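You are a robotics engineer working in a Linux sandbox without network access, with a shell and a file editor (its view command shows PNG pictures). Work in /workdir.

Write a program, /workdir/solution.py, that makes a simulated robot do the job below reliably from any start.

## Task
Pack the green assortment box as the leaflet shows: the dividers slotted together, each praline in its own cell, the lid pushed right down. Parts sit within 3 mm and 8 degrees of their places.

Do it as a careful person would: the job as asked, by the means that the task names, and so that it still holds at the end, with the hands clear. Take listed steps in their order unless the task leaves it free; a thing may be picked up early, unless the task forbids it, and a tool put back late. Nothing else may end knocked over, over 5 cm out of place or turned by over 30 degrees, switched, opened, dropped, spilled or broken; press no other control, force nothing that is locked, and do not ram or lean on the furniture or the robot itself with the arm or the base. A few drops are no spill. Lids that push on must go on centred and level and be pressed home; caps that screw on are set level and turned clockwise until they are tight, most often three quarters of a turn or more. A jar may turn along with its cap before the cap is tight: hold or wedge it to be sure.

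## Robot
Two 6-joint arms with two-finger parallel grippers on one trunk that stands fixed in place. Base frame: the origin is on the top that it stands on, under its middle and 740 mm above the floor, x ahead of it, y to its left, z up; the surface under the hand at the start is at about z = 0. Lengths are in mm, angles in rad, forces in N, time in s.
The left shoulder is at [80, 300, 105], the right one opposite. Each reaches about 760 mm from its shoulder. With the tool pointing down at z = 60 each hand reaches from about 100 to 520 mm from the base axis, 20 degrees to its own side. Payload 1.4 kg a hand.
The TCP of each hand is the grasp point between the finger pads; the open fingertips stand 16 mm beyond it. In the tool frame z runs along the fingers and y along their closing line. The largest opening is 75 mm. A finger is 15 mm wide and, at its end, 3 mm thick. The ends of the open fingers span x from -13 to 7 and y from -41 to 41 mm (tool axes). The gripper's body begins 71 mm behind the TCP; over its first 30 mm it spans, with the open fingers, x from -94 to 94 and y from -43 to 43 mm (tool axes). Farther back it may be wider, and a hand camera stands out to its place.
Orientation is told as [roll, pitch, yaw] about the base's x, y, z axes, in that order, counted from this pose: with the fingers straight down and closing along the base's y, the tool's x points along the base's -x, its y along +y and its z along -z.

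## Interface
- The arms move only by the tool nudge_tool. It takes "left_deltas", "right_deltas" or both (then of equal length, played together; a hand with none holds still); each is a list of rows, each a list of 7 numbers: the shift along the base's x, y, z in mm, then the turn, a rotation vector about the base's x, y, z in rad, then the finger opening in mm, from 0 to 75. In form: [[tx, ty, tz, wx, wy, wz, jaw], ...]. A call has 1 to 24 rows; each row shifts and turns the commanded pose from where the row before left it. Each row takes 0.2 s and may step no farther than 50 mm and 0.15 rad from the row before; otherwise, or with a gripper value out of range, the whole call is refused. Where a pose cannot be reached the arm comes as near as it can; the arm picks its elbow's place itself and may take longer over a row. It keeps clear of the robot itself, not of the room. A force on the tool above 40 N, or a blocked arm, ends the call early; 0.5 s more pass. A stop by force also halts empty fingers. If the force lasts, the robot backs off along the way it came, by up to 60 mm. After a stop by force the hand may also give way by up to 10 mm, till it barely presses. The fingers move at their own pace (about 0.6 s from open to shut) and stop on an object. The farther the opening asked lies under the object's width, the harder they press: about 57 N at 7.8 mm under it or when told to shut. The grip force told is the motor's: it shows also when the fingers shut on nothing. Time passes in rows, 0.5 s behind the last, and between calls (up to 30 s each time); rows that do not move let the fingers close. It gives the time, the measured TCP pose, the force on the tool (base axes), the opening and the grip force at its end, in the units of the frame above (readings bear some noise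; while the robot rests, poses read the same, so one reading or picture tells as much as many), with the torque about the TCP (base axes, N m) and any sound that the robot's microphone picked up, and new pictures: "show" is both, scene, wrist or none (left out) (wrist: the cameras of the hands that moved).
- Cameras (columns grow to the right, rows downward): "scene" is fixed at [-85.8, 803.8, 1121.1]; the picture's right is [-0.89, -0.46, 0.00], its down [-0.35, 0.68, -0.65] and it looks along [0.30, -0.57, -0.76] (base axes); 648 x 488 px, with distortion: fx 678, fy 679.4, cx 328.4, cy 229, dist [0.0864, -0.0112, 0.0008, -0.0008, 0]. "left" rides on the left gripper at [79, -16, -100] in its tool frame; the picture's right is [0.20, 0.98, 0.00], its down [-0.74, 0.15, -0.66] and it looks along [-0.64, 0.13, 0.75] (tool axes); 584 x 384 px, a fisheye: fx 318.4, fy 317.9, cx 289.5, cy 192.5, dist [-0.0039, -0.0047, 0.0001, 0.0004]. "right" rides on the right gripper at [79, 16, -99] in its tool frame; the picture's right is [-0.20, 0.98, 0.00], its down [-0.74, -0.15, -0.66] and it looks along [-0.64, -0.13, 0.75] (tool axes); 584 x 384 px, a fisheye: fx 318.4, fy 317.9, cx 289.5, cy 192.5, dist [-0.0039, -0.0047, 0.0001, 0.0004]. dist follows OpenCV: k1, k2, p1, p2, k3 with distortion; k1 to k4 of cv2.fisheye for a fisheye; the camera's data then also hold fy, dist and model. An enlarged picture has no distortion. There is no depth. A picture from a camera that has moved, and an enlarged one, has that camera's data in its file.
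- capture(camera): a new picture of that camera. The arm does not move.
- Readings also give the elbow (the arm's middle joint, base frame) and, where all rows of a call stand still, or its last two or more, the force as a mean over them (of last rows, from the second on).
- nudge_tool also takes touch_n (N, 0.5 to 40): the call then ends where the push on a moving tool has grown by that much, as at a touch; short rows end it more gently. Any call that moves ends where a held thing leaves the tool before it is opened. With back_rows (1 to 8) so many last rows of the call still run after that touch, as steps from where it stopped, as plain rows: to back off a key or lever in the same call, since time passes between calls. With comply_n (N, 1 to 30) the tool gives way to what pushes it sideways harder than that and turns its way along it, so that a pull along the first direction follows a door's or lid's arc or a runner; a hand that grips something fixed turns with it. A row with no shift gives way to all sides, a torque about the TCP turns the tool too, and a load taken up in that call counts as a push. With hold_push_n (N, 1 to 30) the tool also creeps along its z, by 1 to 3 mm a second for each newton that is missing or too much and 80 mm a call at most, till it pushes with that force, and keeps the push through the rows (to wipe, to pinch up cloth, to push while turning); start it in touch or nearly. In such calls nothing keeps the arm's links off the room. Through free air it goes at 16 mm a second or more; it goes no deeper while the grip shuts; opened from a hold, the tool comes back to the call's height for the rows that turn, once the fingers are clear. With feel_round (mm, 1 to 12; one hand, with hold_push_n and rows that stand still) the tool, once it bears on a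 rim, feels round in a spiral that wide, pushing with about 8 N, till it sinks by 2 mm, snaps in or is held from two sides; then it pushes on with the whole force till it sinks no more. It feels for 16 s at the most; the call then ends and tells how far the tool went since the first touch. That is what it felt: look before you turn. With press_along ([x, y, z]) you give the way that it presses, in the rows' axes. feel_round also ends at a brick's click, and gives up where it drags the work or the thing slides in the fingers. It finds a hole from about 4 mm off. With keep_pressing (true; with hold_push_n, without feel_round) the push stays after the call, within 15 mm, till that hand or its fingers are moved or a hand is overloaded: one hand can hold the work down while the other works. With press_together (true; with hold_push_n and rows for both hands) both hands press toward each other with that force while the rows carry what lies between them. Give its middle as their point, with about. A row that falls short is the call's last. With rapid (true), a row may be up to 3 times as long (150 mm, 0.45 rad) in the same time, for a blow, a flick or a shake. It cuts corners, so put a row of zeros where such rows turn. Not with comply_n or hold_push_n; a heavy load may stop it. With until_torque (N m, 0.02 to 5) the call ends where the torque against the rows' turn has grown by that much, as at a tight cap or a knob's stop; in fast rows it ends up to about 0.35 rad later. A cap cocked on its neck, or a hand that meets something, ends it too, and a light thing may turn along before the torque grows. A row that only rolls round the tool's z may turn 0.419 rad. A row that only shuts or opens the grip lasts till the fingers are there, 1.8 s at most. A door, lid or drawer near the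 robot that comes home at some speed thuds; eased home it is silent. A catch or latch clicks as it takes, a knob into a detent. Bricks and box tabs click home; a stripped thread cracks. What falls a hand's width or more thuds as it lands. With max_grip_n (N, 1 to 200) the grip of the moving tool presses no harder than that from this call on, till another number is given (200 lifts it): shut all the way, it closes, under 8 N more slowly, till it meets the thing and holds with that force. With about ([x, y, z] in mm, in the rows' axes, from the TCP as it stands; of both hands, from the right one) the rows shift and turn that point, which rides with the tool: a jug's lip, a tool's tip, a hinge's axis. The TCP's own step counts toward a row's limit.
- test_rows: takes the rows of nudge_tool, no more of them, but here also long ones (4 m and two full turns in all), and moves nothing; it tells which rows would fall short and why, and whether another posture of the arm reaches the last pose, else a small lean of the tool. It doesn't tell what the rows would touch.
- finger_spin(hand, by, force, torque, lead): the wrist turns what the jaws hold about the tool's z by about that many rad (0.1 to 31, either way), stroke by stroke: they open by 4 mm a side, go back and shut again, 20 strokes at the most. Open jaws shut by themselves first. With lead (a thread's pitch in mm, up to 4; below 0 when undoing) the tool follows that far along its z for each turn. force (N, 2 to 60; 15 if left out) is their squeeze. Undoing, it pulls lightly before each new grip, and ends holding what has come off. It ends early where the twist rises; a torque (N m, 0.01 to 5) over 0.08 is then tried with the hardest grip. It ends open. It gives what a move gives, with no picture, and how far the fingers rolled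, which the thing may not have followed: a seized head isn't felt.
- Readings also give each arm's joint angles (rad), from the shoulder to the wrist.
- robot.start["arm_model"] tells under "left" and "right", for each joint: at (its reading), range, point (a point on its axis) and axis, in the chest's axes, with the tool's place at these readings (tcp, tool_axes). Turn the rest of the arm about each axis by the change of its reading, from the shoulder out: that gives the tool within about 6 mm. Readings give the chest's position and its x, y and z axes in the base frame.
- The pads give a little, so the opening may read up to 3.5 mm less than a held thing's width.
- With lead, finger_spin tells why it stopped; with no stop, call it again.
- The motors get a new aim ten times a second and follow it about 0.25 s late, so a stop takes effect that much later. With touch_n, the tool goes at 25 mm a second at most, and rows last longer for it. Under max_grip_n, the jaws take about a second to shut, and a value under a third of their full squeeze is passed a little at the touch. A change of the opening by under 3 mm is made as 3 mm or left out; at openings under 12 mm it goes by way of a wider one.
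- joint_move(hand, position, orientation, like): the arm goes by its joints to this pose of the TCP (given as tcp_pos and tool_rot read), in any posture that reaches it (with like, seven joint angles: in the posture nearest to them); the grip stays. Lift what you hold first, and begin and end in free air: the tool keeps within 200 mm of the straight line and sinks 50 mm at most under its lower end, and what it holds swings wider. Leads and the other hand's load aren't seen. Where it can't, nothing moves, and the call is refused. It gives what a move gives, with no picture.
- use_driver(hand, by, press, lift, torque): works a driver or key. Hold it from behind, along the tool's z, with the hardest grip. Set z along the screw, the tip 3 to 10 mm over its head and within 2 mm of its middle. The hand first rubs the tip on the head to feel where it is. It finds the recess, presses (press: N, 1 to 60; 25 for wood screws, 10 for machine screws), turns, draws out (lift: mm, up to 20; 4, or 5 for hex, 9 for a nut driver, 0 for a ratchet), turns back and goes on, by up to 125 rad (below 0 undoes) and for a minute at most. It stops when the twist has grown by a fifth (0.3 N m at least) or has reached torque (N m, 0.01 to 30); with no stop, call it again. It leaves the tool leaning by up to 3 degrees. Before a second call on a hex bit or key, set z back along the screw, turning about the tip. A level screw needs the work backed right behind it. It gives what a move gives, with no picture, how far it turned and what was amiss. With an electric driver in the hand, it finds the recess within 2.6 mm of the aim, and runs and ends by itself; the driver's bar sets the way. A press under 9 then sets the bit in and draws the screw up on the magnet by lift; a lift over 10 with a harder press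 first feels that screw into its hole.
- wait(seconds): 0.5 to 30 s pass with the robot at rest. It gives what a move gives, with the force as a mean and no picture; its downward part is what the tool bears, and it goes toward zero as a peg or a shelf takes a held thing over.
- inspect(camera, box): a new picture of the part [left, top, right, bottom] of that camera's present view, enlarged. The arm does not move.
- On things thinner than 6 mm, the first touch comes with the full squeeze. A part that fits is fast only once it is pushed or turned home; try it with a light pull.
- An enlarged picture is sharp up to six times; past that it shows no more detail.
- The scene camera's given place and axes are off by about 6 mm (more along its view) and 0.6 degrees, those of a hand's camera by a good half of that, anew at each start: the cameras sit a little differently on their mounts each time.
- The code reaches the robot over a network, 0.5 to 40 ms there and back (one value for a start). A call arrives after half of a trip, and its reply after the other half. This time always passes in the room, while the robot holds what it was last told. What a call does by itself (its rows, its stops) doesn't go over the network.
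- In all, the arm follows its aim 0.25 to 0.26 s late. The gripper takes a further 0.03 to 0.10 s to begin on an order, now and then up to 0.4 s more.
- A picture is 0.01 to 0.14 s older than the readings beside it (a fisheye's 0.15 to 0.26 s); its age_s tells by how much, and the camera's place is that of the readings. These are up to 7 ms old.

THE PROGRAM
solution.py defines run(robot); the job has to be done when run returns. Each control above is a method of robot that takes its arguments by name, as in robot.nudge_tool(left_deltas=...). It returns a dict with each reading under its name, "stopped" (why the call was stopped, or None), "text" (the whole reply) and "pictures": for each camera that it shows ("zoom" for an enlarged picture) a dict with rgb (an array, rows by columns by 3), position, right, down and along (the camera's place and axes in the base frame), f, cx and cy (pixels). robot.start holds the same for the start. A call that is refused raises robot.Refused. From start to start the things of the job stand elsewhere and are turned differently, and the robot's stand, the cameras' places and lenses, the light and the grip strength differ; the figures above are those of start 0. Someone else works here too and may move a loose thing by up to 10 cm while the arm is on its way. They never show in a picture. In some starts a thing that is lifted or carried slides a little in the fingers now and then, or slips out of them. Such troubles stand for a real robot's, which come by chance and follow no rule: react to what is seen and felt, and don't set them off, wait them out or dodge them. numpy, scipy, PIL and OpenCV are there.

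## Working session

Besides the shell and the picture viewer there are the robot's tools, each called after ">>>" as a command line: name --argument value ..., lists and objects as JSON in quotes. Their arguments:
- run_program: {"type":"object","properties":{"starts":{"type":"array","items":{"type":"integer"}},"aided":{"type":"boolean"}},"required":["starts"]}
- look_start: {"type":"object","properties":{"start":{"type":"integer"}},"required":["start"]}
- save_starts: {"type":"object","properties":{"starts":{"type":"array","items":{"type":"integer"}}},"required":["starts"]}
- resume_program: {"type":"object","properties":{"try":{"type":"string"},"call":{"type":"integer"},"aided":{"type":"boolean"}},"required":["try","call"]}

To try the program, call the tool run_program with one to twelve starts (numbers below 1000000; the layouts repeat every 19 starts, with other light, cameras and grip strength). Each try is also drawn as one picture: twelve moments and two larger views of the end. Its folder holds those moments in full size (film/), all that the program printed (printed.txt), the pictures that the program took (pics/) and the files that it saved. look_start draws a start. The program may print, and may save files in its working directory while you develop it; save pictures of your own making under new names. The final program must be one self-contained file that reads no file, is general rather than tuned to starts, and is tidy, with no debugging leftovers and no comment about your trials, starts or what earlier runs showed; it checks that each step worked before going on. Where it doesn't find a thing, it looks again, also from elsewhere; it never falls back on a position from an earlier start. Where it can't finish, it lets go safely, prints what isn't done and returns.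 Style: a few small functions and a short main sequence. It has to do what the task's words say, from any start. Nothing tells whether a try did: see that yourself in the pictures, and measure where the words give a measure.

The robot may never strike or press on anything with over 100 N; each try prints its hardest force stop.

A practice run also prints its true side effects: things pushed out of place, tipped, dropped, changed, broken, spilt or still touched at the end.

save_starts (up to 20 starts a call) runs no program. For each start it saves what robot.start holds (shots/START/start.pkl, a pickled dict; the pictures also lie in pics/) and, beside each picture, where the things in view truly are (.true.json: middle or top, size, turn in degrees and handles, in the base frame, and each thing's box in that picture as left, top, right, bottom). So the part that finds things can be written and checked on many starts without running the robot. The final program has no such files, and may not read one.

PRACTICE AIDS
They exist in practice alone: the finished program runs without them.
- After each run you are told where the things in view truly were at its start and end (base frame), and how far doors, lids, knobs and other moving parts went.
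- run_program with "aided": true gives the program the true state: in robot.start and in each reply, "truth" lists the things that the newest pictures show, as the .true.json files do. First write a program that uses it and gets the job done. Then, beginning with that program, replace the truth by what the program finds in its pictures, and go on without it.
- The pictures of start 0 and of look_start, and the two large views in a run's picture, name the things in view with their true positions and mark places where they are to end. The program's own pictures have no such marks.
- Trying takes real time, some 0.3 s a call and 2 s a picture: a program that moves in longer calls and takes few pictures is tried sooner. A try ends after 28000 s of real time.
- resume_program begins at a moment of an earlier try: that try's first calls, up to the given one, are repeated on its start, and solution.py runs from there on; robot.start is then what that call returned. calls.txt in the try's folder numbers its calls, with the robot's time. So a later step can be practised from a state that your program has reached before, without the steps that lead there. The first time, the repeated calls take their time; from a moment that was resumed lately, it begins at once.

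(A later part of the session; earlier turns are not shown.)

>>> run_program --starts '[7]' --aided true

```text
start 7: the program ran to its end; ended at 1 s after 9 calls; force stops 0; side effects: none; picture: runs/002_start7/film.png
truly, at the start (base frame, mm): assortment box middle [319.0, 69.0, 11.0], turned 59.0 degrees; long divider middle [291.0, 343.0, 14.0], turned -82.0 degrees; short divider middle [212.0, 333.0, 14.0], turned -82.0 degrees; short divider middle [251.0, 338.0, 14.0], turned -82.0 degrees; dark praline middle [337.0, -142.0, 16.0], turned -65.0 degrees; white praline middle [275.0, -78.0, 16.0], turned -133.0 degrees; raspberry praline middle [334.0, -201.0, 16.0], turned -48.0 degrees; pistachio praline middle [268.0, -198.0, 16.0], turned -99.0 degrees; orange praline middle [341.0, -82.0, 16.0], turned -82.0 degrees; violet praline middle [272.0, -138.0, 16.0], turned -116.0 degrees; assortment box lid middle [351.0, 352.0, 35.0], turned -82.0 degrees; divider rack middle [286.0, 343.0, 5.0], turned -82.0 degrees; praline tray middle [304.0, -140.0, 4.0], turned -93.0 degrees; leaflet middle [567.0, 6.0, 133.0], turned -80.0 degrees
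truly, at the end (base frame, mm): assortment box middle [319.0, 69.0, 11.0], turned 59.0 degrees; long divider middle [291.0, 343.0, 14.0], turned -82.0 degrees; short divider middle [212.0, 333.0, 14.0], turned -82.0 degrees; short divider middle [251.0, 338.0, 14.0], turned -82.0 degrees; dark praline middle [337.0, -142.0, 16.0], turned -65.0 degrees; white praline middle [275.0, -78.0, 16.0], turned -133.0 degrees; raspberry praline middle [334.0, -201.0, 16.0], turned -48.0 degrees; pistachio praline middle [268.0, -198.0, 16.0], turned -99.0 degrees; orange praline middle [341.0, -82.0, 16.0], turned -82.0 degrees; violet praline middle [272.0, -138.0, 16.0], turned -116.0 degrees; assortment box lid middle [351.0, 352.0, 35.0], turned -82.0 degrees; divider rack middle [286.0, 343.0, 5.0], turned -82.0 degrees; praline tray middle [304.0, -140.0, 4.0], turned -93.0 degrees; leaflet middle [567.0, 6.0, 133.0], turned -80.0 degrees
s', 'right_tool_rot', 'right_contact_force', 'right_wrist_torque', 'right_finger_gap', 'right_grasp_force', 'right_joint angles', 'right_elbow', 'chest position', 'chest axes', 'truth', 'pictures', 'arm_model'])
[{'name': 'assortment box', 'centre': [319.0, 69.0, 11.0], 'size': [127.0, 89.0, 21.0], 'yaw': 59.0, 'tilt': 0, 'foot_top_z': [0.0, 21.0]}, {'name': 'long divider', 'centre': [291.0, 343.0, 14.0], 'size': [111.0, 2.0, 17.0], 'yaw': -82.0, 'tilt': 0, 'foot_top_z': [5.0, 22.0]}, {'name': 'short divider', 'centre': [212.0, 333.0, 14.0], 'size': [73.0, 2.0, 17.0], 'yaw': -82.0, 'tilt': 0, 'foot_top_z': [5.0, 22.0]}, {'name': 'short divider', 'centre': [251.0, 338.0, 14.0], 'size': [73.0, 2.0, 17.0], 'yaw': -82.0, 'tilt': 0, 'foot_top_z': [5.0, 22.0]}, {'name': 'dark praline', 'centre': [337.0, -142.0, 16.0], 'size': [24.0, 24.0, 24.0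], 'yaw': -65.0, 'tilt': 0, 'foot_top_z': [4.0, 28.0]}, {'name': 'white praline', 'centre': [275.0, -78.0, 16.0], 'size': [27.0, 27.0, 24.0], 'yaw': -133.0, 'tilt': 0, 'foot_top_z': [4.0, 28.0]}, {'name': 'raspberry praline', 'centre': [334.0, -201.0, 16.0], 'size': [26.0, 24.0, 24.0], 'yaw': -48.0, 'tilt': 0, 'foot_top_z': [4.0, 28.0]}, {'name': 'pistachio praline', 'centre': [268.0, -198.0, 16.0], 'size': [28.0, 24.0, 24.0], 'yaw': -99.0, 'tilt': 0, 'foot_top_z': [4.0, 28.0]}, {'name': 'orange praline', 'centre': [341.0, -82.0, 16.0], 'size': [26.0, 26.0, 24.0], 'yaw': -82.0, 'tilt': 0, 'foot_top_z': [4.0, 28.0]}, {'name': 'violet praline', 'centre': [272.0, -138.0, 16.0], 'size': [29.0, 23.0, 24.0], 'yaw': -116.0, 'tilt': 0, 'foot_top_z': [4.0, 28.0]}, {'name': 'assortment box lid', 'centre': [351.0, 352.0, 35.0], 'size': [126.0, 88.0, 50.0], 'yaw': -82.0, 'tilt': 0, 'foot_top_z': [10.0, 61.0]}, {'name': 'divider rack', 'centre': [286.0, 343.0, 5.0], 'size': [170.0, 220.0, 10.0], 'yaw': -82.0, 'tilt': 0, 'foot_top_z': [0.0, 10.0]}, {'name': 'praline tray', 'centre': [304.0, -140.0, 4.0], 'size': [200.0, 160.0, 8.0], 'yaw': -93.0, 'tilt': 0, 'foot_top_z': [0.0, 8.0]}, {'name': 'leaflet', 'centre': [567.0, 6.0, 133.0], 'size': [420.0, 193.0, 265.0], 'yaw': -80.0, 'tilt': 0, 'foot_top_z': [0.0, 265.0]}]
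['Refused', 'start']
4.86 times; it has an f, cx and cy of its own {'position': array([  55.8, -107.1, 1008.3]), 'right': array([ 0.7289, -0.6846,  0.    ]), 'down': array([-0.6647, -0.7078, -0.2391]), 'along': array([ 0.1637,  0.1743, -0.971 ]), 'f': 2734.2, 'cx': -271.6, 'cy': 1100.5, 'age_s': 0.052, 'rgb': (488, 648, 3)}
```

```bash
cd /workdir; ls -R runs/002_start7; cat runs/002_start7/calls.txt; cd runs/002_start7; python3 -c "
import cv2,numpy as np,glob
ims=[cv2.resize(cv2.imread(f),(648,488)) for f in sorted(glob.glob('**/z?.png',recursive=True))]
cv2.imwrite('/workdir/tmp/a.png',np.vstack([np.hstack(ims[0:3]),np.hstack(ims[3:6]),np.hstack(ims[6:9])]))"
```

```text
runs/002_start7:
calls.txt
film
film.png
pics
printed.txt
solution.py
z0.png
z1.png
z2.png
z3.png
z4.png
z5.png
z6.png
z7.png
z8.png

runs/002_start7/film:
00_0s.png
01_0s.png
02_0s.png
03_0s.png
04_0s.png
05_0s.png
06_1s.png
07_1s.png
08_1s.png
09_1s.png
10_1s.png
11_1s.png

runs/002_start7/pics:
000_left.json
000_left.png
000_right.json
000_right.png
000_scene.json
000_scene.png
001_zoom.json
001_zoom.png
002_zoom.json
002_zoom.png
003_zoom.json
003_zoom.png
004_zoom.json
004_zoom.png
005_zoom.json
005_zoom.png
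006_zoom.json
006_zoom.png
007_zoom.json
007_zoom.png
008_zoom.json
008_zoom.png
009_zoom.json
009_zoom.png
1 0.1 s inspect
2 0.1 s inspect
3 0.2 s inspect
4 0.2 s inspect
5 0.3 s inspect
6 0.3 s inspect
7 0.4 s inspect
8 0.5 s inspect
9 0.5 s inspect
```

View /workdir/tmp/a.png

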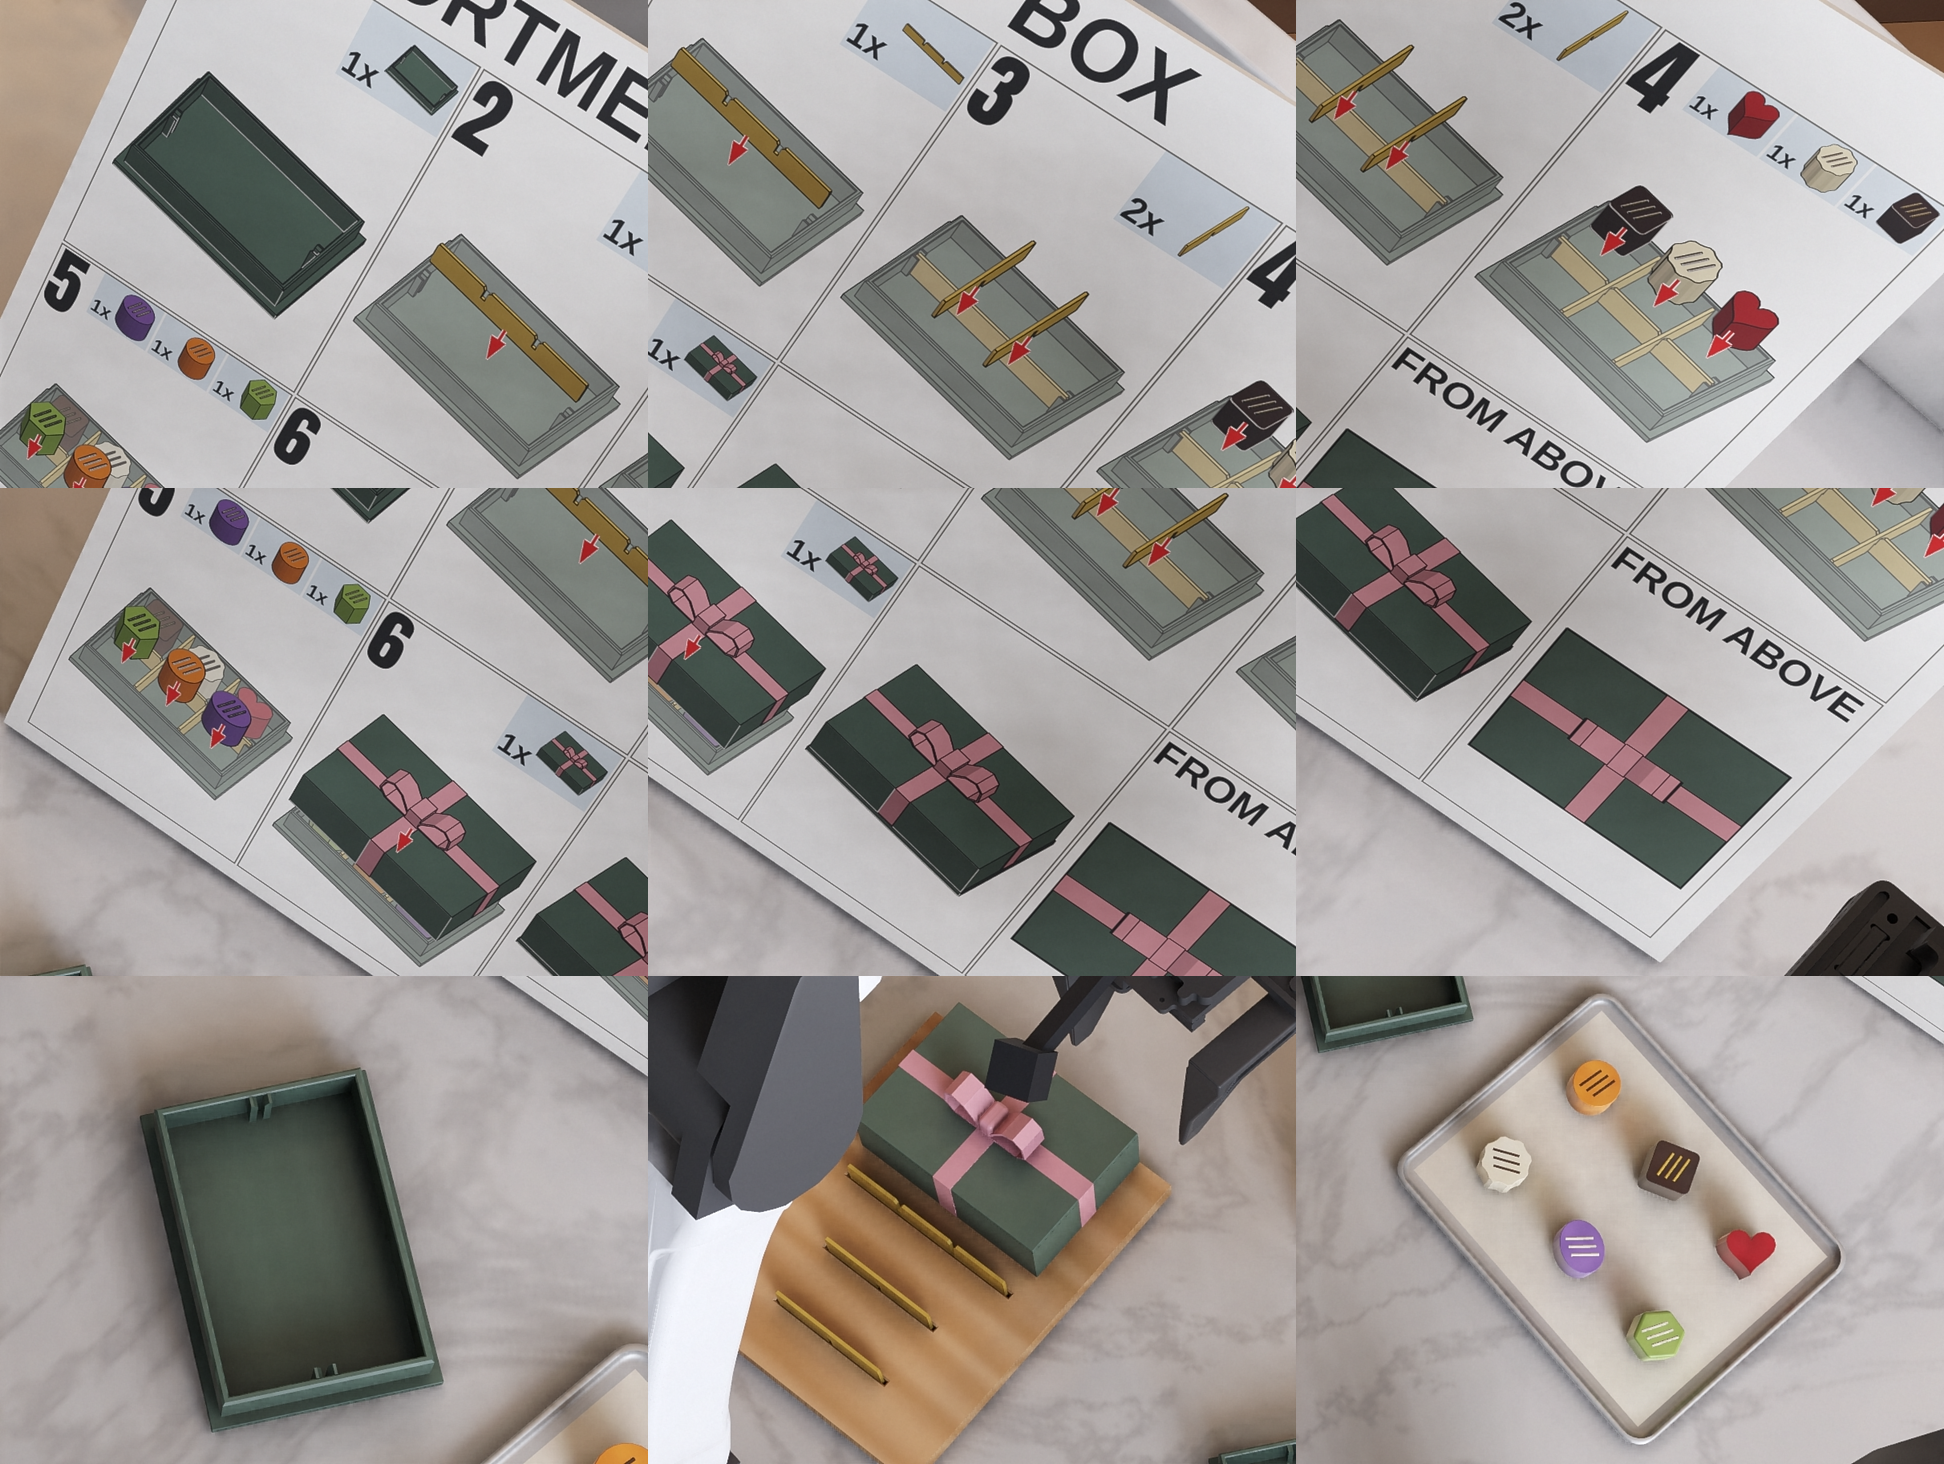

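>>> look_start --start 7

```text
time: 0.0
left_tcp_pos: [399.6, 291.4, 116.0]
left_tool_rot: [-0.023, 0.0, 0.009]
left_contact_force: [0.2, -0.6, -1.0]
left_wrist_torque: [-0.01, 0.01, -0.01]
left_finger_gap: 74.9
left_grasp_force: 0.1
left_joint angles: [0.012, 0.436, 0.0, 1.328, 1.379, 1.548, 0.019]
left_elbow: [191.9, 298.1, 344.0]
right_tcp_pos: [399.5, -292.9, 123.1]
right_tool_rot: [0.016, 0.009, -0.008]
right_contact_force: [0.6, -0.6, 0.0]
right_wrist_torque: [-0.01, -0.01, 0.02]
right_finger_gap: 74.9
right_grasp_force: 0.1
right_joint angles: [0.01, 0.447, 0.0, 1.286, 1.417, 1.555, 0.021]
right_elbow: [194.1, -298.9, 342.9]
chest position: [0.0, -0.0, 105.1]
chest axes: [[1.0, 0.0, 0.0], [0.0, 1.0, 0.0], [0.0, 0.0, 1.0]]
pictures: runs/003_start7/pics/000_scene.png, runs/003_start7/pics/000_right.png, runs/003_start7/pics/000_left.png
```

```bash
cd /workdir; cat > solution.py <<'EOF'
import numpy as np, cv2, pickle
def proj(p,X):
    X=np.atleast_2d(X)-p['position']
    c=np.stack([X@p['right'],X@p['down'],X@p['along']],1)
    K=np.array([[p['f'],0,p['cx']],[0,p['fy'],p['cy']],[0,0,1]])
    return cv2.projectPoints(c,np.zeros(3),np.zeros(3),K,p['dist'])[0][:,0]
def run(robot):
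    T=robot.start['truth']
    p=robot.start['pictures']['scene']
    out={'truth':T}
    def z(name,X):
        u,v=proj(p,np.array(X,float))[0]
        u=np.clip(u,54,648-54);v=np.clip(v,41,488-41)
        r=robot.inspect(camera='scene',box=[int(u-54),int(v-41),int(u+54),int(v+41)])
        out[name]=r['pictures']['zoom']
    for i,t in enumerate(T):
        if t['name'] in('assortment box','assortment box lid','long divider','short divider','dark praline','white praline','violet praline','raspberry praline'): z(t['name']+str(i),t['centre'])
        if t['name']=='leaflet':
            a=np.radians(t['yaw']); ex=np.array([np.cos(a),np.sin(a),0]); ey=np.array([-np.sin(a),np.cos(a),0])
            c=np.array(t['centre'])
            z('p4',c+ex*150+ey*10+[0,0,40])
            z('p5',c-ex*150-ey*65+[0,0,-65])
            z('p3',c+ex*50+ey*10+[0,0,40])
    pickle.dump(out,open('out.pkl','wb'))
EOF
```

```text
(no output)
```

>>> run_program --starts '[16,6,10,14]' --aided true

```text
start 16: the program ran to its end; ended at 0 s after 12 calls; force stops 0; side effects: none; picture: runs/004_start16/film.png
truly, at the start (base frame, mm): assortment box middle [305.0, 144.0, 11.0], turned -19.0 degrees; long divider middle [291.0, 386.0, 14.0], turned -79.0 degrees; short divider middle [213.0, 370.0, 14.0], turned -79.0 degrees; short divider middle [252.0, 378.0, 14.0], turned -79.0 degrees; dark praline middle [339.0, -145.0, 16.0], turned -62.0 degrees; white praline middle [273.0, -85.0, 16.0], turned -130.0 degrees; raspberry praline middle [339.0, -205.0, 16.0], turned -45.0 degrees; pistachio praline middle [273.0, -205.0, 16.0], turned -96.0 degrees; orange praline middle [339.0, -85.0, 16.0], turned -79.0 degrees; violet praline middle [273.0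, -145.0, 16.0], turned -113.0 degrees; assortment box lid middle [351.0, 398.0, 35.0], turned -79.0 degrees; divider rack middle [286.0, 385.0, 5.0], turned -79.0 degrees; praline tray middle [306.0, -145.0, 4.0], turned -90.0 degrees; leaflet middle [573.0, 101.0, 133.0], turned -97.0 degrees
truly, at the end (base frame, mm): assortment box middle [305.0, 144.0, 11.0], turned -19.0 degrees; long divider middle [291.0, 386.0, 14.0], turned -79.0 degrees; short divider middle [213.0, 370.0, 14.0], turned -79.0 degrees; short divider middle [252.0, 378.0, 14.0], turned -79.0 degrees; dark praline middle [339.0, -145.0, 16.0], turned -62.0 degrees; white praline middle [273.0, -85.0, 16.0], turned -130.0 degrees; raspberry praline middle [339.0, -205.0, 16.0], turned -45.0 degrees; pistachio praline middle [273.0, -205.0, 16.0], turned -96.0 degrees; orange praline middle [339.0, -85.0, 16.0], turned -79.0 degrees; violet praline middle [273.0, -145.0, 16.0], turned -113.0 degrees; assortment box lid middle [351.0, 398.0, 35.0], turned -79.0 degrees; divider rack middle [286.0, 385.0, 5.0], turned -79.0 degrees; praline tray middle [306.0, -145.0, 4.0], turned -90.0 degrees; leaflet middle [573.0, 101.0, 133.0], turned -97.0 degrees

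start 6: the program ran to its end; ended at 0 s after 12 calls; force stops 0; side effects: none; picture: runs/004_start6/film.png
truly, at the start (base frame, mm): assortment box middle [319.0, 54.0, 11.0], turned 150.0 degrees; long divider middle [280.0, 304.0, 14.0], turned -118.0 degrees; short divider middle [210.0, 342.0, 14.0], turned -118.0 degrees; short divider middle [245.0, 323.0, 14.0], turned -118.0 degrees; dark praline middle [340.0, -174.0, 16.0], turned -64.0 degrees; white praline middle [276.0, -112.0, 16.0], turned -132.0 degrees; raspberry praline middle [338.0, -234.0, 16.0], turned -47.0 degrees; pistachio praline middle [272.0, -232.0, 16.0], turned -98.0 degrees; orange praline middle [342.0, -114.0, 16.0], turned -81.0 degrees; violet praline middle [274.0, -172.0, 16.0], turned -115.0 degrees; assortment box lid middle [334.0, 275.0, 35.0], turned -118.0 degrees; divider rack middle [276.0, 306.0, 5.0], turned -118.0 degrees; praline tray middle [307.0, -173.0, 4.0], turned -92.0 degrees; leaflet middle [552.0, 120.0, 133.0], turned -96.0 degrees
truly, at the end (base frame, mm): assortment box middle [319.0, 54.0, 11.0], turned 150.0 degrees; long divider middle [280.0, 304.0, 14.0], turned -118.0 degrees; short divider middle [210.0, 342.0, 14.0], turned -118.0 degrees; short divider middle [245.0, 323.0, 14.0], turned -118.0 degrees; dark praline middle [340.0, -174.0, 16.0], turned -64.0 degrees; white praline middle [276.0, -112.0, 16.0], turned -132.0 degrees; raspberry praline middle [338.0, -234.0, 16.0], turned -47.0 degrees; pistachio praline middle [272.0, -232.0, 16.0], turned -98.0 degrees; orange praline middle [342.0, -114.0, 16.0], turned -81.0 degrees; violet praline middle [274.0, -172.0, 16.0], turned -115.0 degrees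; assortment box lid middle [334.0, 275.0, 35.0], turned -118.0 degrees; divider rack middle [276.0, 306.0, 5.0], turned -118.0 degrees; praline tray middle [307.0, -173.0, 4.0], turned -92.0 degrees; leaflet middle [552.0, 120.0, 133.0], turned -96.0 degrees

start 10: the program ran to its end; ended at 0 s after 12 calls; force stops 0; side effects: none; picture: runs/004_start10/film.png
truly, at the start (base frame, mm): assortment box middle [267.0, 14.0, 11.0], turned 130.0 degrees; long divider middle [305.0, 285.0, 14.0], turned -116.0 degrees; short divider middle [233.0, 320.0, 14.0], turned -116.0 degrees; short divider middle [269.0, 302.0, 14.0], turned -116.0 degrees; dark praline middle [332.0, -242.0, 16.0], turned -68.0 degrees; white praline middle [273.0, -175.0, 16.0], turned -136.0 degrees; raspberry praline middle [326.0, -302.0, 16.0], turned -51.0 degrees; pistachio praline middle [260.0, -294.0, 16.0], turned -102.0 degrees; orange praline middle [339.0, -182.0, 16.0], turned -85.0 degrees; violet praline middle [267.0, -235.0, 16.0], turned -119.0 degrees; assortment box lid middle [360.0, 259.0, 35.0], turned -116.0 degrees; divider rack middle [301.0, 287.0, 5.0], turned -116.0 degrees; praline tray middle [300.0, -238.0, 4.0], turned -96.0 degrees; leaflet middle [511.0, -85.0, 133.0], turned -89.0 degrees
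truly, at the end (base frame, mm): assortment box middle [267.0, 14.0, 11.0], turned 130.0 degrees; long divider middle [305.0, 285.0, 14.0], turned -116.0 degrees; short divider middle [233.0, 320.0, 14.0], turned -116.0 degrees; short divider middle [269.0, 302.0, 14.0], turned -116.0 degrees; dark praline middle [332.0, -242.0, 16.0], turned -68.0 degrees; white praline middle [273.0, -175.0, 16.0], turned -136.0 degrees; raspberry praline middle [326.0, -302.0, 16.0], turned -51.0 degrees; pistachio praline middle [260.0, -294.0, 16.0], turned -102.0 degrees; orange praline middle [339.0, -182.0, 16.0], turned -85.0 degrees; violet praline middle [267.0, -235.0, 16.0], turned -119.0 degrees; assortment box lid middle [360.0, 259.0, 35.0], turned -116.0 degrees; divider rack middle [301.0, 287.0, 5.0], turned -116.0 degrees; praline tray middle [300.0, -238.0, 4.0], turned -96.0 degrees; leaflet middle [511.0, -85.0, 133.0], turned -89.0 degrees

start 14: the program ran to its end; ended at 0 s after 12 calls; force stops 0; side effects: none; picture: runs/004_start14/film.png
truly, at the start (base frame, mm): assortment box middle [227.0, 57.0, 11.0], turned 171.0 degrees; long divider middle [296.0, 286.0, 14.0], turned -70.0 degrees; short divider middle [221.0, 259.0, 14.0], turned -70.0 degrees; short divider middle [259.0, 272.0, 14.0], turned -70.0 degrees; dark praline middle [338.0, -241.0, 16.0], turned -63.0 degrees; white praline middle [273.0, -181.0, 16.0], turned -131.0 degrees; raspberry praline middle [338.0, -301.0, 16.0], turned -46.0 degrees; pistachio praline middle [272.0, -301.0, 16.0], turned -97.0 degrees; orange praline middle [339.0, -181.0, 16.0], turned -80.0 degrees; violet praline middle [273.0, -241.0, 16.0], turned -114.0 degrees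; assortment box lid middle [354.0, 306.0, 35.0], turned -70.0 degrees; divider rack middle [292.0, 284.0, 5.0], turned -70.0 degrees; praline tray middle [305.0, -241.0, 4.0], turned -91.0 degrees; leaflet middle [544.0, -122.0, 133.0], turned -82.0 degrees
truly, at the end (base frame, mm): assortment box middle [227.0, 57.0, 11.0], turned 171.0 degrees; long divider middle [296.0, 286.0, 14.0], turned -70.0 degrees; short divider middle [221.0, 259.0, 14.0], turned -70.0 degrees; short divider middle [259.0, 272.0, 14.0], turned -70.0 degrees; dark praline middle [338.0, -241.0, 16.0], turned -63.0 degrees; white praline middle [273.0, -181.0, 16.0], turned -131.0 degrees; raspberry praline middle [338.0, -301.0, 16.0], turned -46.0 degrees; pistachio praline middle [272.0, -301.0, 16.0], turned -97.0 degrees; orange praline middle [339.0, -181.0, 16.0], turned -80.0 degrees; violet praline middle [273.0, -241.0, 16.0], turned -114.0 degrees; assortment box lid middle [354.0, 306.0, 35.0], turned -70.0 degrees; divider rack middle [292.0, 284.0, 5.0], turned -70.0 degrees; praline tray middle [305.0, -241.0, 4.0], turned -91.0 degrees; leaflet middle [544.0, -122.0, 133.0], turned -82.0 degrees
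```

View /workdir/runs/003_start7/pics/000_scene.png

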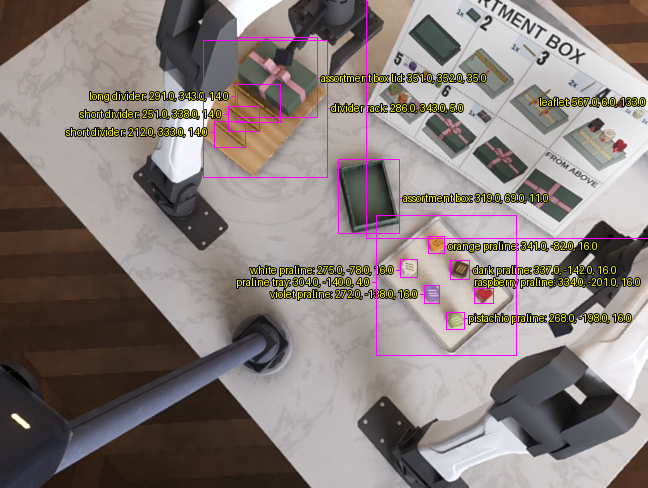

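```bash
cd /workdir; python3 -c "
import cv2,numpy as np,pickle
o={s:pickle.load(open(f'runs/004_start{s}/out.pkl','rb')) for s in (16,6,10,14)}
print(o[16].keys())
g=lambda s,k:cv2.resize(o[s][k]['rgb'][:,:,::-1],(648,488))
cv2.imwrite('tmp/a.png',np.vstack([np.hstack([g(16,'p4'),g(16,'p5'),g(16,'p3')]),np.hstack([g(10,'p4'),g(10,'p5'),g(14,'p4')])]))
cv2.imwrite('tmp/b.png',np.vstack([np.hstack([g(16,'assortment box0'),g(10,'assortment box0'),g(14,'assortment box0')]),np.hstack([g(14,'assortment box lid10'),g(10,'long divider1'),g(16,'assortment box lid10')])]))
"
```

```text
dict_keys(['truth', 'assortment box0', 'long divider1', 'short divider2', 'short divider3', 'dark praline4', 'white praline5', 'raspberry praline6', 'violet praline9', 'assortment box lid10', 'p4', 'p5', 'p3'])
```

View /workdir/tmp/a.png

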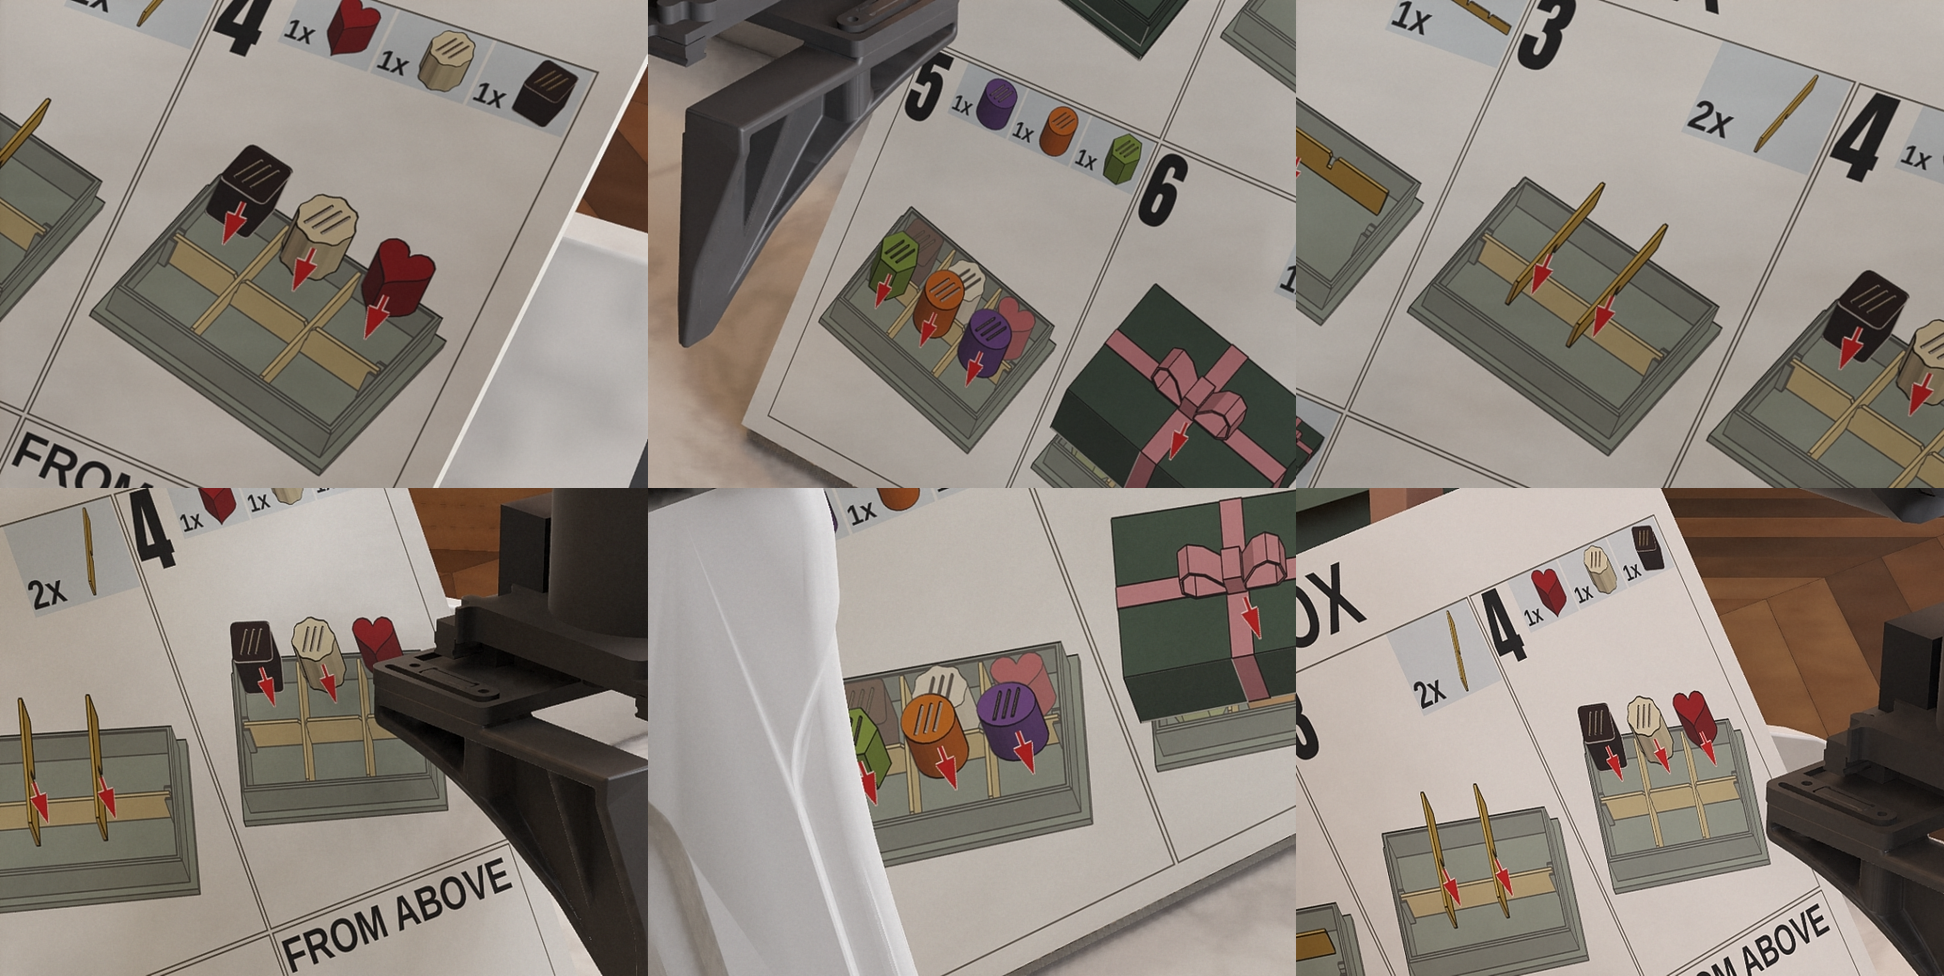

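View /workdir/tmp/b.png

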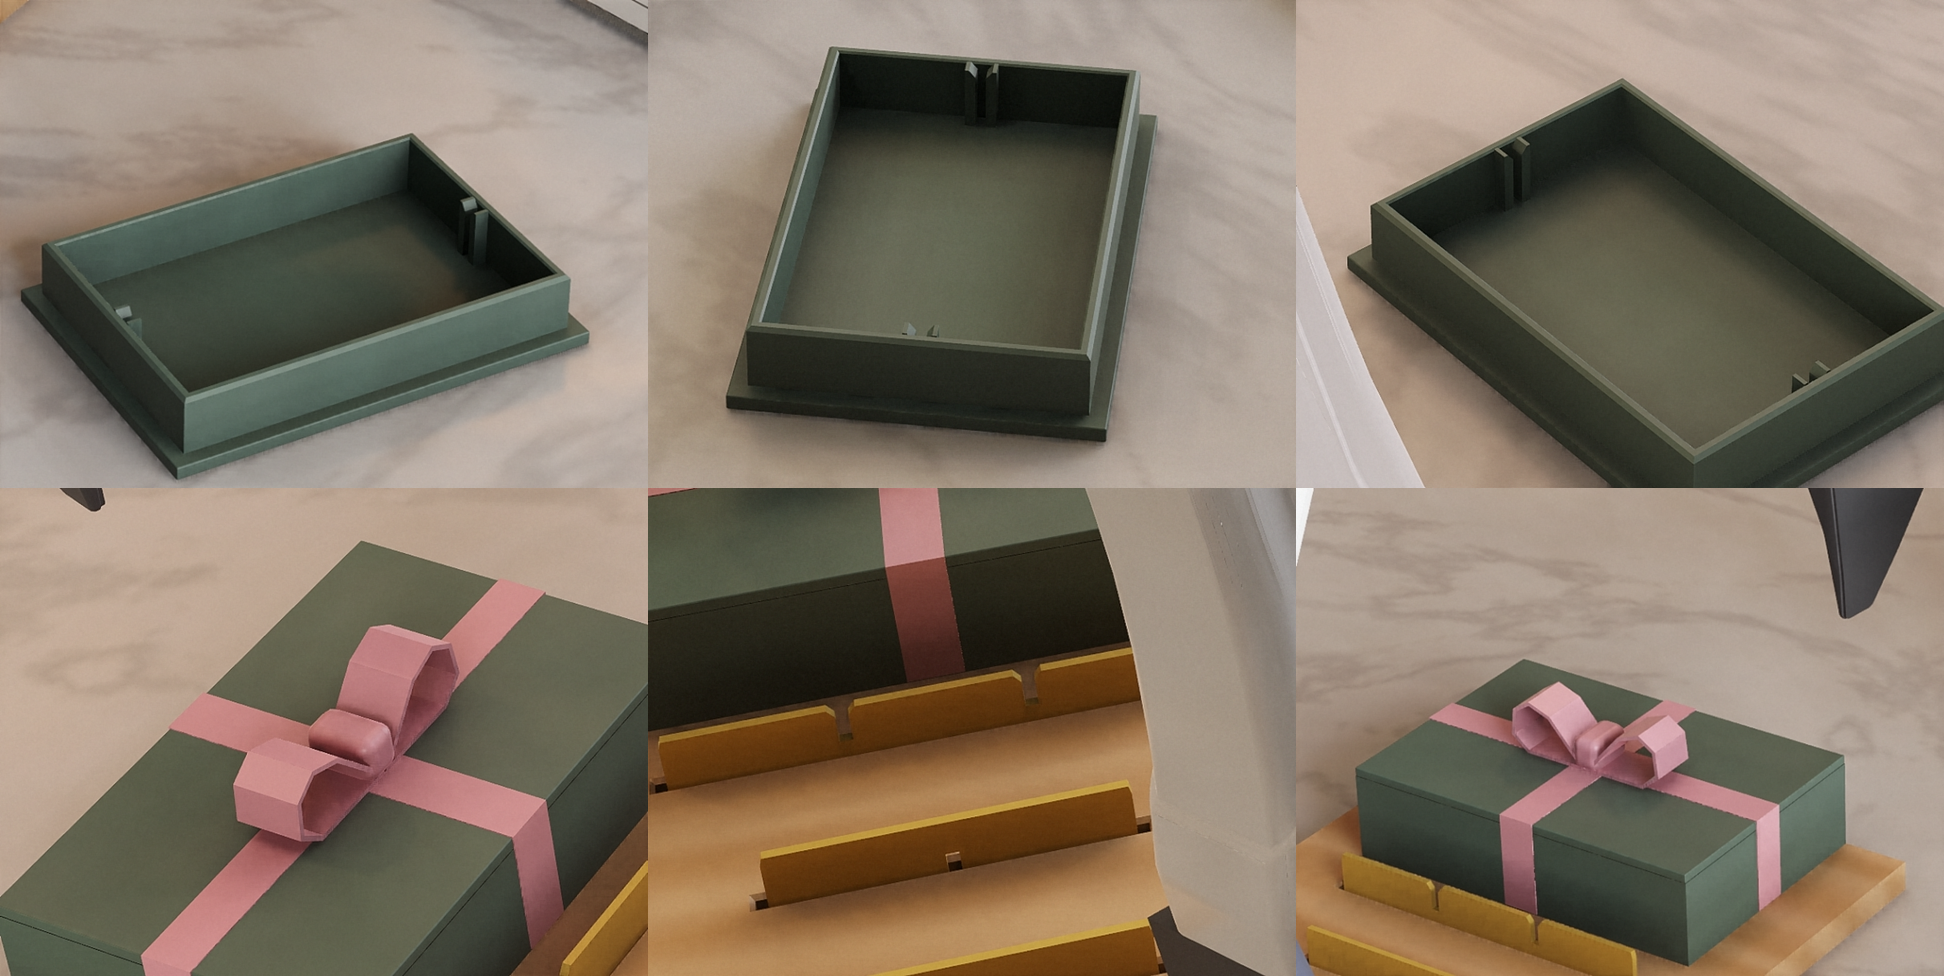

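```bash
cd /workdir; mkdir -p dev; cat > dev/base.py <<'EOF'
import numpy as np, cv2, pickle, time
from scipy.spatial.transform import Rotation as Rot
np.set_printoptions(precision=2,suppress=True,linewidth=160)
R0=np.diag([-1.,1,-1])
def rpy(r): return Rot.from_euler('xyz',r).as_matrix()@R0
class Rec:
    def __init__(s,robot):
        s.r=robot; s.log=[('start',{},robot.start)]; s.start=robot.start; s.Refused=robot.Refused; s.last=dict(robot.start)
    def __getattr__(s,n):
        f=getattr(s.r,n)
        def g(**k):
            o=f(**k); s.log.append((n,k,o)); s.last.update(o); return o
        return g
    def save(s): pickle.dump(s.log,open('log.pkl','wb'))
class Arm:
    def __init__(s,r,side):
        s.r=r; s.side=side; s.jaw=75.; s.cp=s.p.copy(); s.cR=s.R.copy()
    @property
    def p(s): return np.array(s.r.last[s.side+'_tcp_pos'],float)
    @property
    def R(s): return rpy(s.r.last[s.side+'_tool_rot'])
    def step(s,d,w=(0,0,0),jaw=None,n=None,still=0,**k):
        if jaw is not None: s.jaw=jaw
        d=np.array(d,float); w=np.array(w,float)
        if n is None: n=int(max(1,np.ceil(np.linalg.norm(d)/35),np.ceil(np.linalg.norm(w)/0.14)))
        rows=[[*map(float,d/n),*map(float,w/n),float(s.jaw)]]*n+[[0,0,0,0,0,0,float(s.jaw)]]*still
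        s.cp=s.cp+d; s.cR=Rot.from_rotvec(w).as_matrix()@s.cR
        return s.r.nudge_tool(**{s.side+'_deltas':rows},**k)
    def go(s,p,R,**k):
        return s.step(np.array(p)-s.p,Rot.from_matrix(R@s.R.T).as_rotvec(),**k)
    def rep(s,tag=''):
        L=s.r.last
        print(tag,'t',L['time'],'p',s.p,'p-c',s.p-s.cp,'R-c',np.degrees(Rot.from_matrix(s.R@s.cR.T).as_rotvec()),'F',L[s.side+'_contact_force'],'gap',L[s.side+'_finger_gap'],L[s.side+'_grasp_force'],L['stopped'] or '')
EOF
cat dev/base.py > solution.py; cat >> solution.py <<'EOF'
def run(robot):
    r=Rec(robot); L=Arm(r,'left')
    T={t['name']:t for t in robot.start['truth']}
    b=np.array(T['assortment box']['centre'])
    L.step([0,0,0]); L.rep('zero')
    print(r.last['text'])
    L.step([0,0,40]); L.rep('up')
    tgt=np.array([b[0],b[1],100]); R=rpy([0,0,-0.5])
    for i in range(4):
        L.go(tgt,R); L.rep('go')
    r.capture(camera='left')
    for ax in range(3):
        for sg in (1,-1):
            for i in range(6):
                d=np.zeros(3); d[ax]=sg*1.0
                L.step(d); L.rep(f'ax{ax} {sg}')
    r.wait(seconds=2); L.rep('wait')
    for j in (40,20,10,0):
        L.step([0,0,0],jaw=j,still=3); L.rep('jaw'); r.capture(camera='left')
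    r.inspect(camera='left',box=[190,80,390,210])
    L.go([b[0],b[1],50],R); L.rep('go'); r.capture(camera='left')
    r.inspect(camera='left',box=[150,20,430,210])
    L.go([b[0],b[1],130],rpy([0,0.6,0])); L.rep('go'); r.capture(camera='left')
    r.capture(camera='scene')
    r.save()
EOF
```

```text
(no output)
```

>>> run_program --starts '[0]' --aided true

```text
start 0: the program ran to its end; ended at 44 s after 59 calls; force stops 0; side effects: none; picture: runs/005_start0/film.png
truly, at the start (base frame, mm): assortment box middle [309.0, -24.0, 11.0], turned -22.0 degrees; long divider middle [286.0, 320.0, 14.0], turned -85.0 degrees; short divider middle [206.0, 313.0, 14.0], turned -85.0 degrees; short divider middle [246.0, 316.0, 14.0], turned -85.0 degrees; dark praline middle [339.0, -233.0, 16.0], turned -62.0 degrees; white praline middle [273.0, -173.0, 16.0], turned -130.0 degrees; raspberry praline middle [338.0, -293.0, 16.0], turned -45.0 degrees; pistachio praline middle [272.0, -293.0, 16.0], turned -96.0 degrees; orange praline middle [339.0, -173.0, 16.0], turned -79.0 degrees; violet praline middle [273.0, -233.0, 16.0], turned -113.0 degrees; assortment box lid middle [366.0, 378.0, 33.0], turned 8.0 degrees; praline tray middle [306.0, -233.0, 4.0], turned -90.0 degrees; divider rack middle [281.0, 319.0, 5.0], turned -85.0 degrees; leaflet middle [569.0, -24.0, 133.0], turned -100.0 degrees
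truly, at the end (base frame, mm): assortment box middle [309.0, -24.0, 11.0], turned -22.0 degrees; long divider middle [286.0, 320.0, 14.0], turned -85.0 degrees; short divider middle [206.0, 313.0, 14.0], turned -85.0 degrees; short divider middle [246.0, 316.0, 14.0], turned -85.0 degrees; dark praline middle [339.0, -233.0, 16.0], turned -62.0 degrees; white praline middle [273.0, -173.0, 16.0], turned -130.0 degrees; raspberry praline middle [338.0, -293.0, 16.0], turned -45.0 degrees; pistachio praline middle [272.0, -293.0, 16.0], turned -96.0 degrees; orange praline middle [339.0, -173.0, 16.0], turned -79.0 degrees; violet praline middle [273.0, -233.0, 16.0], turned -113.0 degrees; assortment box lid middle [366.0, 378.0, 33.0], turned 8.0 degrees; praline tray middle [306.0, -233.0, 4.0], turned -90.0 degrees; leaflet middle [569.0, -24.0, 133.0], turned -100.0 degrees; divider rack middle [281.0, 319.0, 5.0], turned -85.0 degrees
 
ax1 -1 t 22.6 p [310.4 -21.   95.2] p-c [-3.5 -0.8 -1.8] R-c [-0.74  0.62 -0.25] F [-5.8, 5.9, -3.7] gap 74.9 0.0 
ax1 -1 t 23.3 p [311.3 -22.2  96.8] p-c [-2.6 -1.  -0.2] R-c [-1.01  0.24 -0.31] F [-5.8, 7.5, -4.4] gap 74.9 0.1 
ax1 -1 t 24.0 p [312.1 -24.   98.6] p-c [-1.8 -1.8  1.6] R-c [-1.43 -0.05 -0.37] F [-7.5, 8.3, -4.1] gap 74.9 0.1 
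ax2 1 t 24.7 p [312.2 -24.   98.6] p-c [-1.7 -1.8  0.6] R-c [-1.43 -0.05 -0.37] F [-6.0, 6.5, -4.5] gap 74.9 0.0 
ax2 1 t 25.5 p [312.4 -24.3 100.1] p-c [-1.5 -2.1  1.1] R-c [-1.61 -0.15 -0.32] F [-6.5, 7.2, -4.4] gap 74.9 0.1 
ax2 1 t 26.3 p [312.2 -23.9 100.2] p-c [-1.7 -1.7  0.2] R-c [-1.45 -0.11 -0.31] F [-6.3, 7.6, -4.5] gap 74.9 0.1 
ax2 1 t 27.0 p [312.3 -23.7 100.1] p-c [-1.6 -1.5 -0.9] R-c [-1.55 -0.05 -0.26] F [-1.9, 2.5, -1.2] gap 74.9 0.1 
ax2 1 t 27.7 p [312.3 -23.7 100.1] p-c [-1.6 -1.5 -1.9] R-c [-1.55 -0.05 -0.26] F [-1.1, 2.7, -0.9] gap 74.9 0.1 
ax2 1 t 28.4 p [311.9 -23.8 100.2] p-c [-2.  -1.6 -2.8] R-c [-1.55 -0.05 -0.37] F [-3.6, 3.5, -2.0] gap 74.9 0.0 
ax2 -1 t 29.1 p [312.1 -23.7 100.1] p-c [-1.8 -1.5 -1.9] R-c [-1.48 -0.16 -0.32] F [-5.7, 5.8, -3.8] gap 74.9 0.0 
ax2 -1 t 29.9 p [312.3 -23.8 100.1] p-c [-1.6 -1.6 -0.9] R-c [-1.55 -0.05 -0.26] F [-4.3, 4.6, -2.0] gap 74.9 0.0 
ax2 -1 t 30.7 p [312.3 -24.1 100.1] p-c [-1.6 -1.9  0.1] R-c [-1.55 -0.05 -0.37] F [-1.6, 1.1, -1.0] gap 74.9 0.0 
ax2 -1 t 31.4 p [312.4 -24.  100.1] p-c [-1.5 -1.8  1.1] R-c [-1.61 -0.15 -0.26] F [0.3, 0.3, 0.5] gap 74.9 0.0 
ax2 -1 t 32.1 p [312.6 -24.4 100.1] p-c [-1.3 -2.2  2.1] R-c [-1.61 -0.15 -0.32] F [1.0, -1.5, 2.5] gap 74.9 0.0 
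ax2 -1 t 32.8 p [313.  -24.2 100. ] p-c [-0.9 -2.   3. ] R-c [-1.61 -0.15 -0.26] F [1.6, -1.3, 2.6] gap 74.9 0.1 
wait t 35.3 p [312.9 -24.1  99.8] p-c [-1.  -1.9  2.8] R-c [-1.61 -0.15 -0.26] F [1.1, -1.7, 1.9] gap 74.9 0.1 
jaw t 37.0 p [311.8 -23.5  98.1] p-c [-2.1 -1.3  1.1] R-c [-1.27 -0.01 -0.37] F [2.4, -3.1, 2.3] gap 39.9 0.0 
jaw t 38.6 p [310.9 -22.   96.5] p-c [-3.   0.2 -0.5] R-c [-0.98  0.42 -0.2 ] F [3.3, -3.7, 2.9] gap 20.1 0.1 
jaw t 40.1 p [310.3 -21.9  96.6] p-c [-3.6  0.3 -0.4] R-c [-0.82  0.47 -0.31] F [-1.8, 2.5, -2.1] gap 9.9 0.0 
jaw t 41.6 p [311.1 -21.9  96.1] p-c [-2.8  0.3 -0.9] R-c [-0.93  0.39 -0.25] F [2.1, -0.6, 1.8] gap 0.0 43.5 
go t 42.8 p [305.4 -18.2  37.4] p-c [ -6.4   6.1 -13.5] R-c [1.62 2.22 0.18] F [7.4, -8.6, 1.5] gap 0.0 43.8 
go t 43.9 p [314.2 -24.2  74.1] p-c [ -1.2   5.9 -69.4] R-c [ -5.92 -26.59 -21.82] F [-6.7, 7.1, -2.8] gap 0.0 44.0
```

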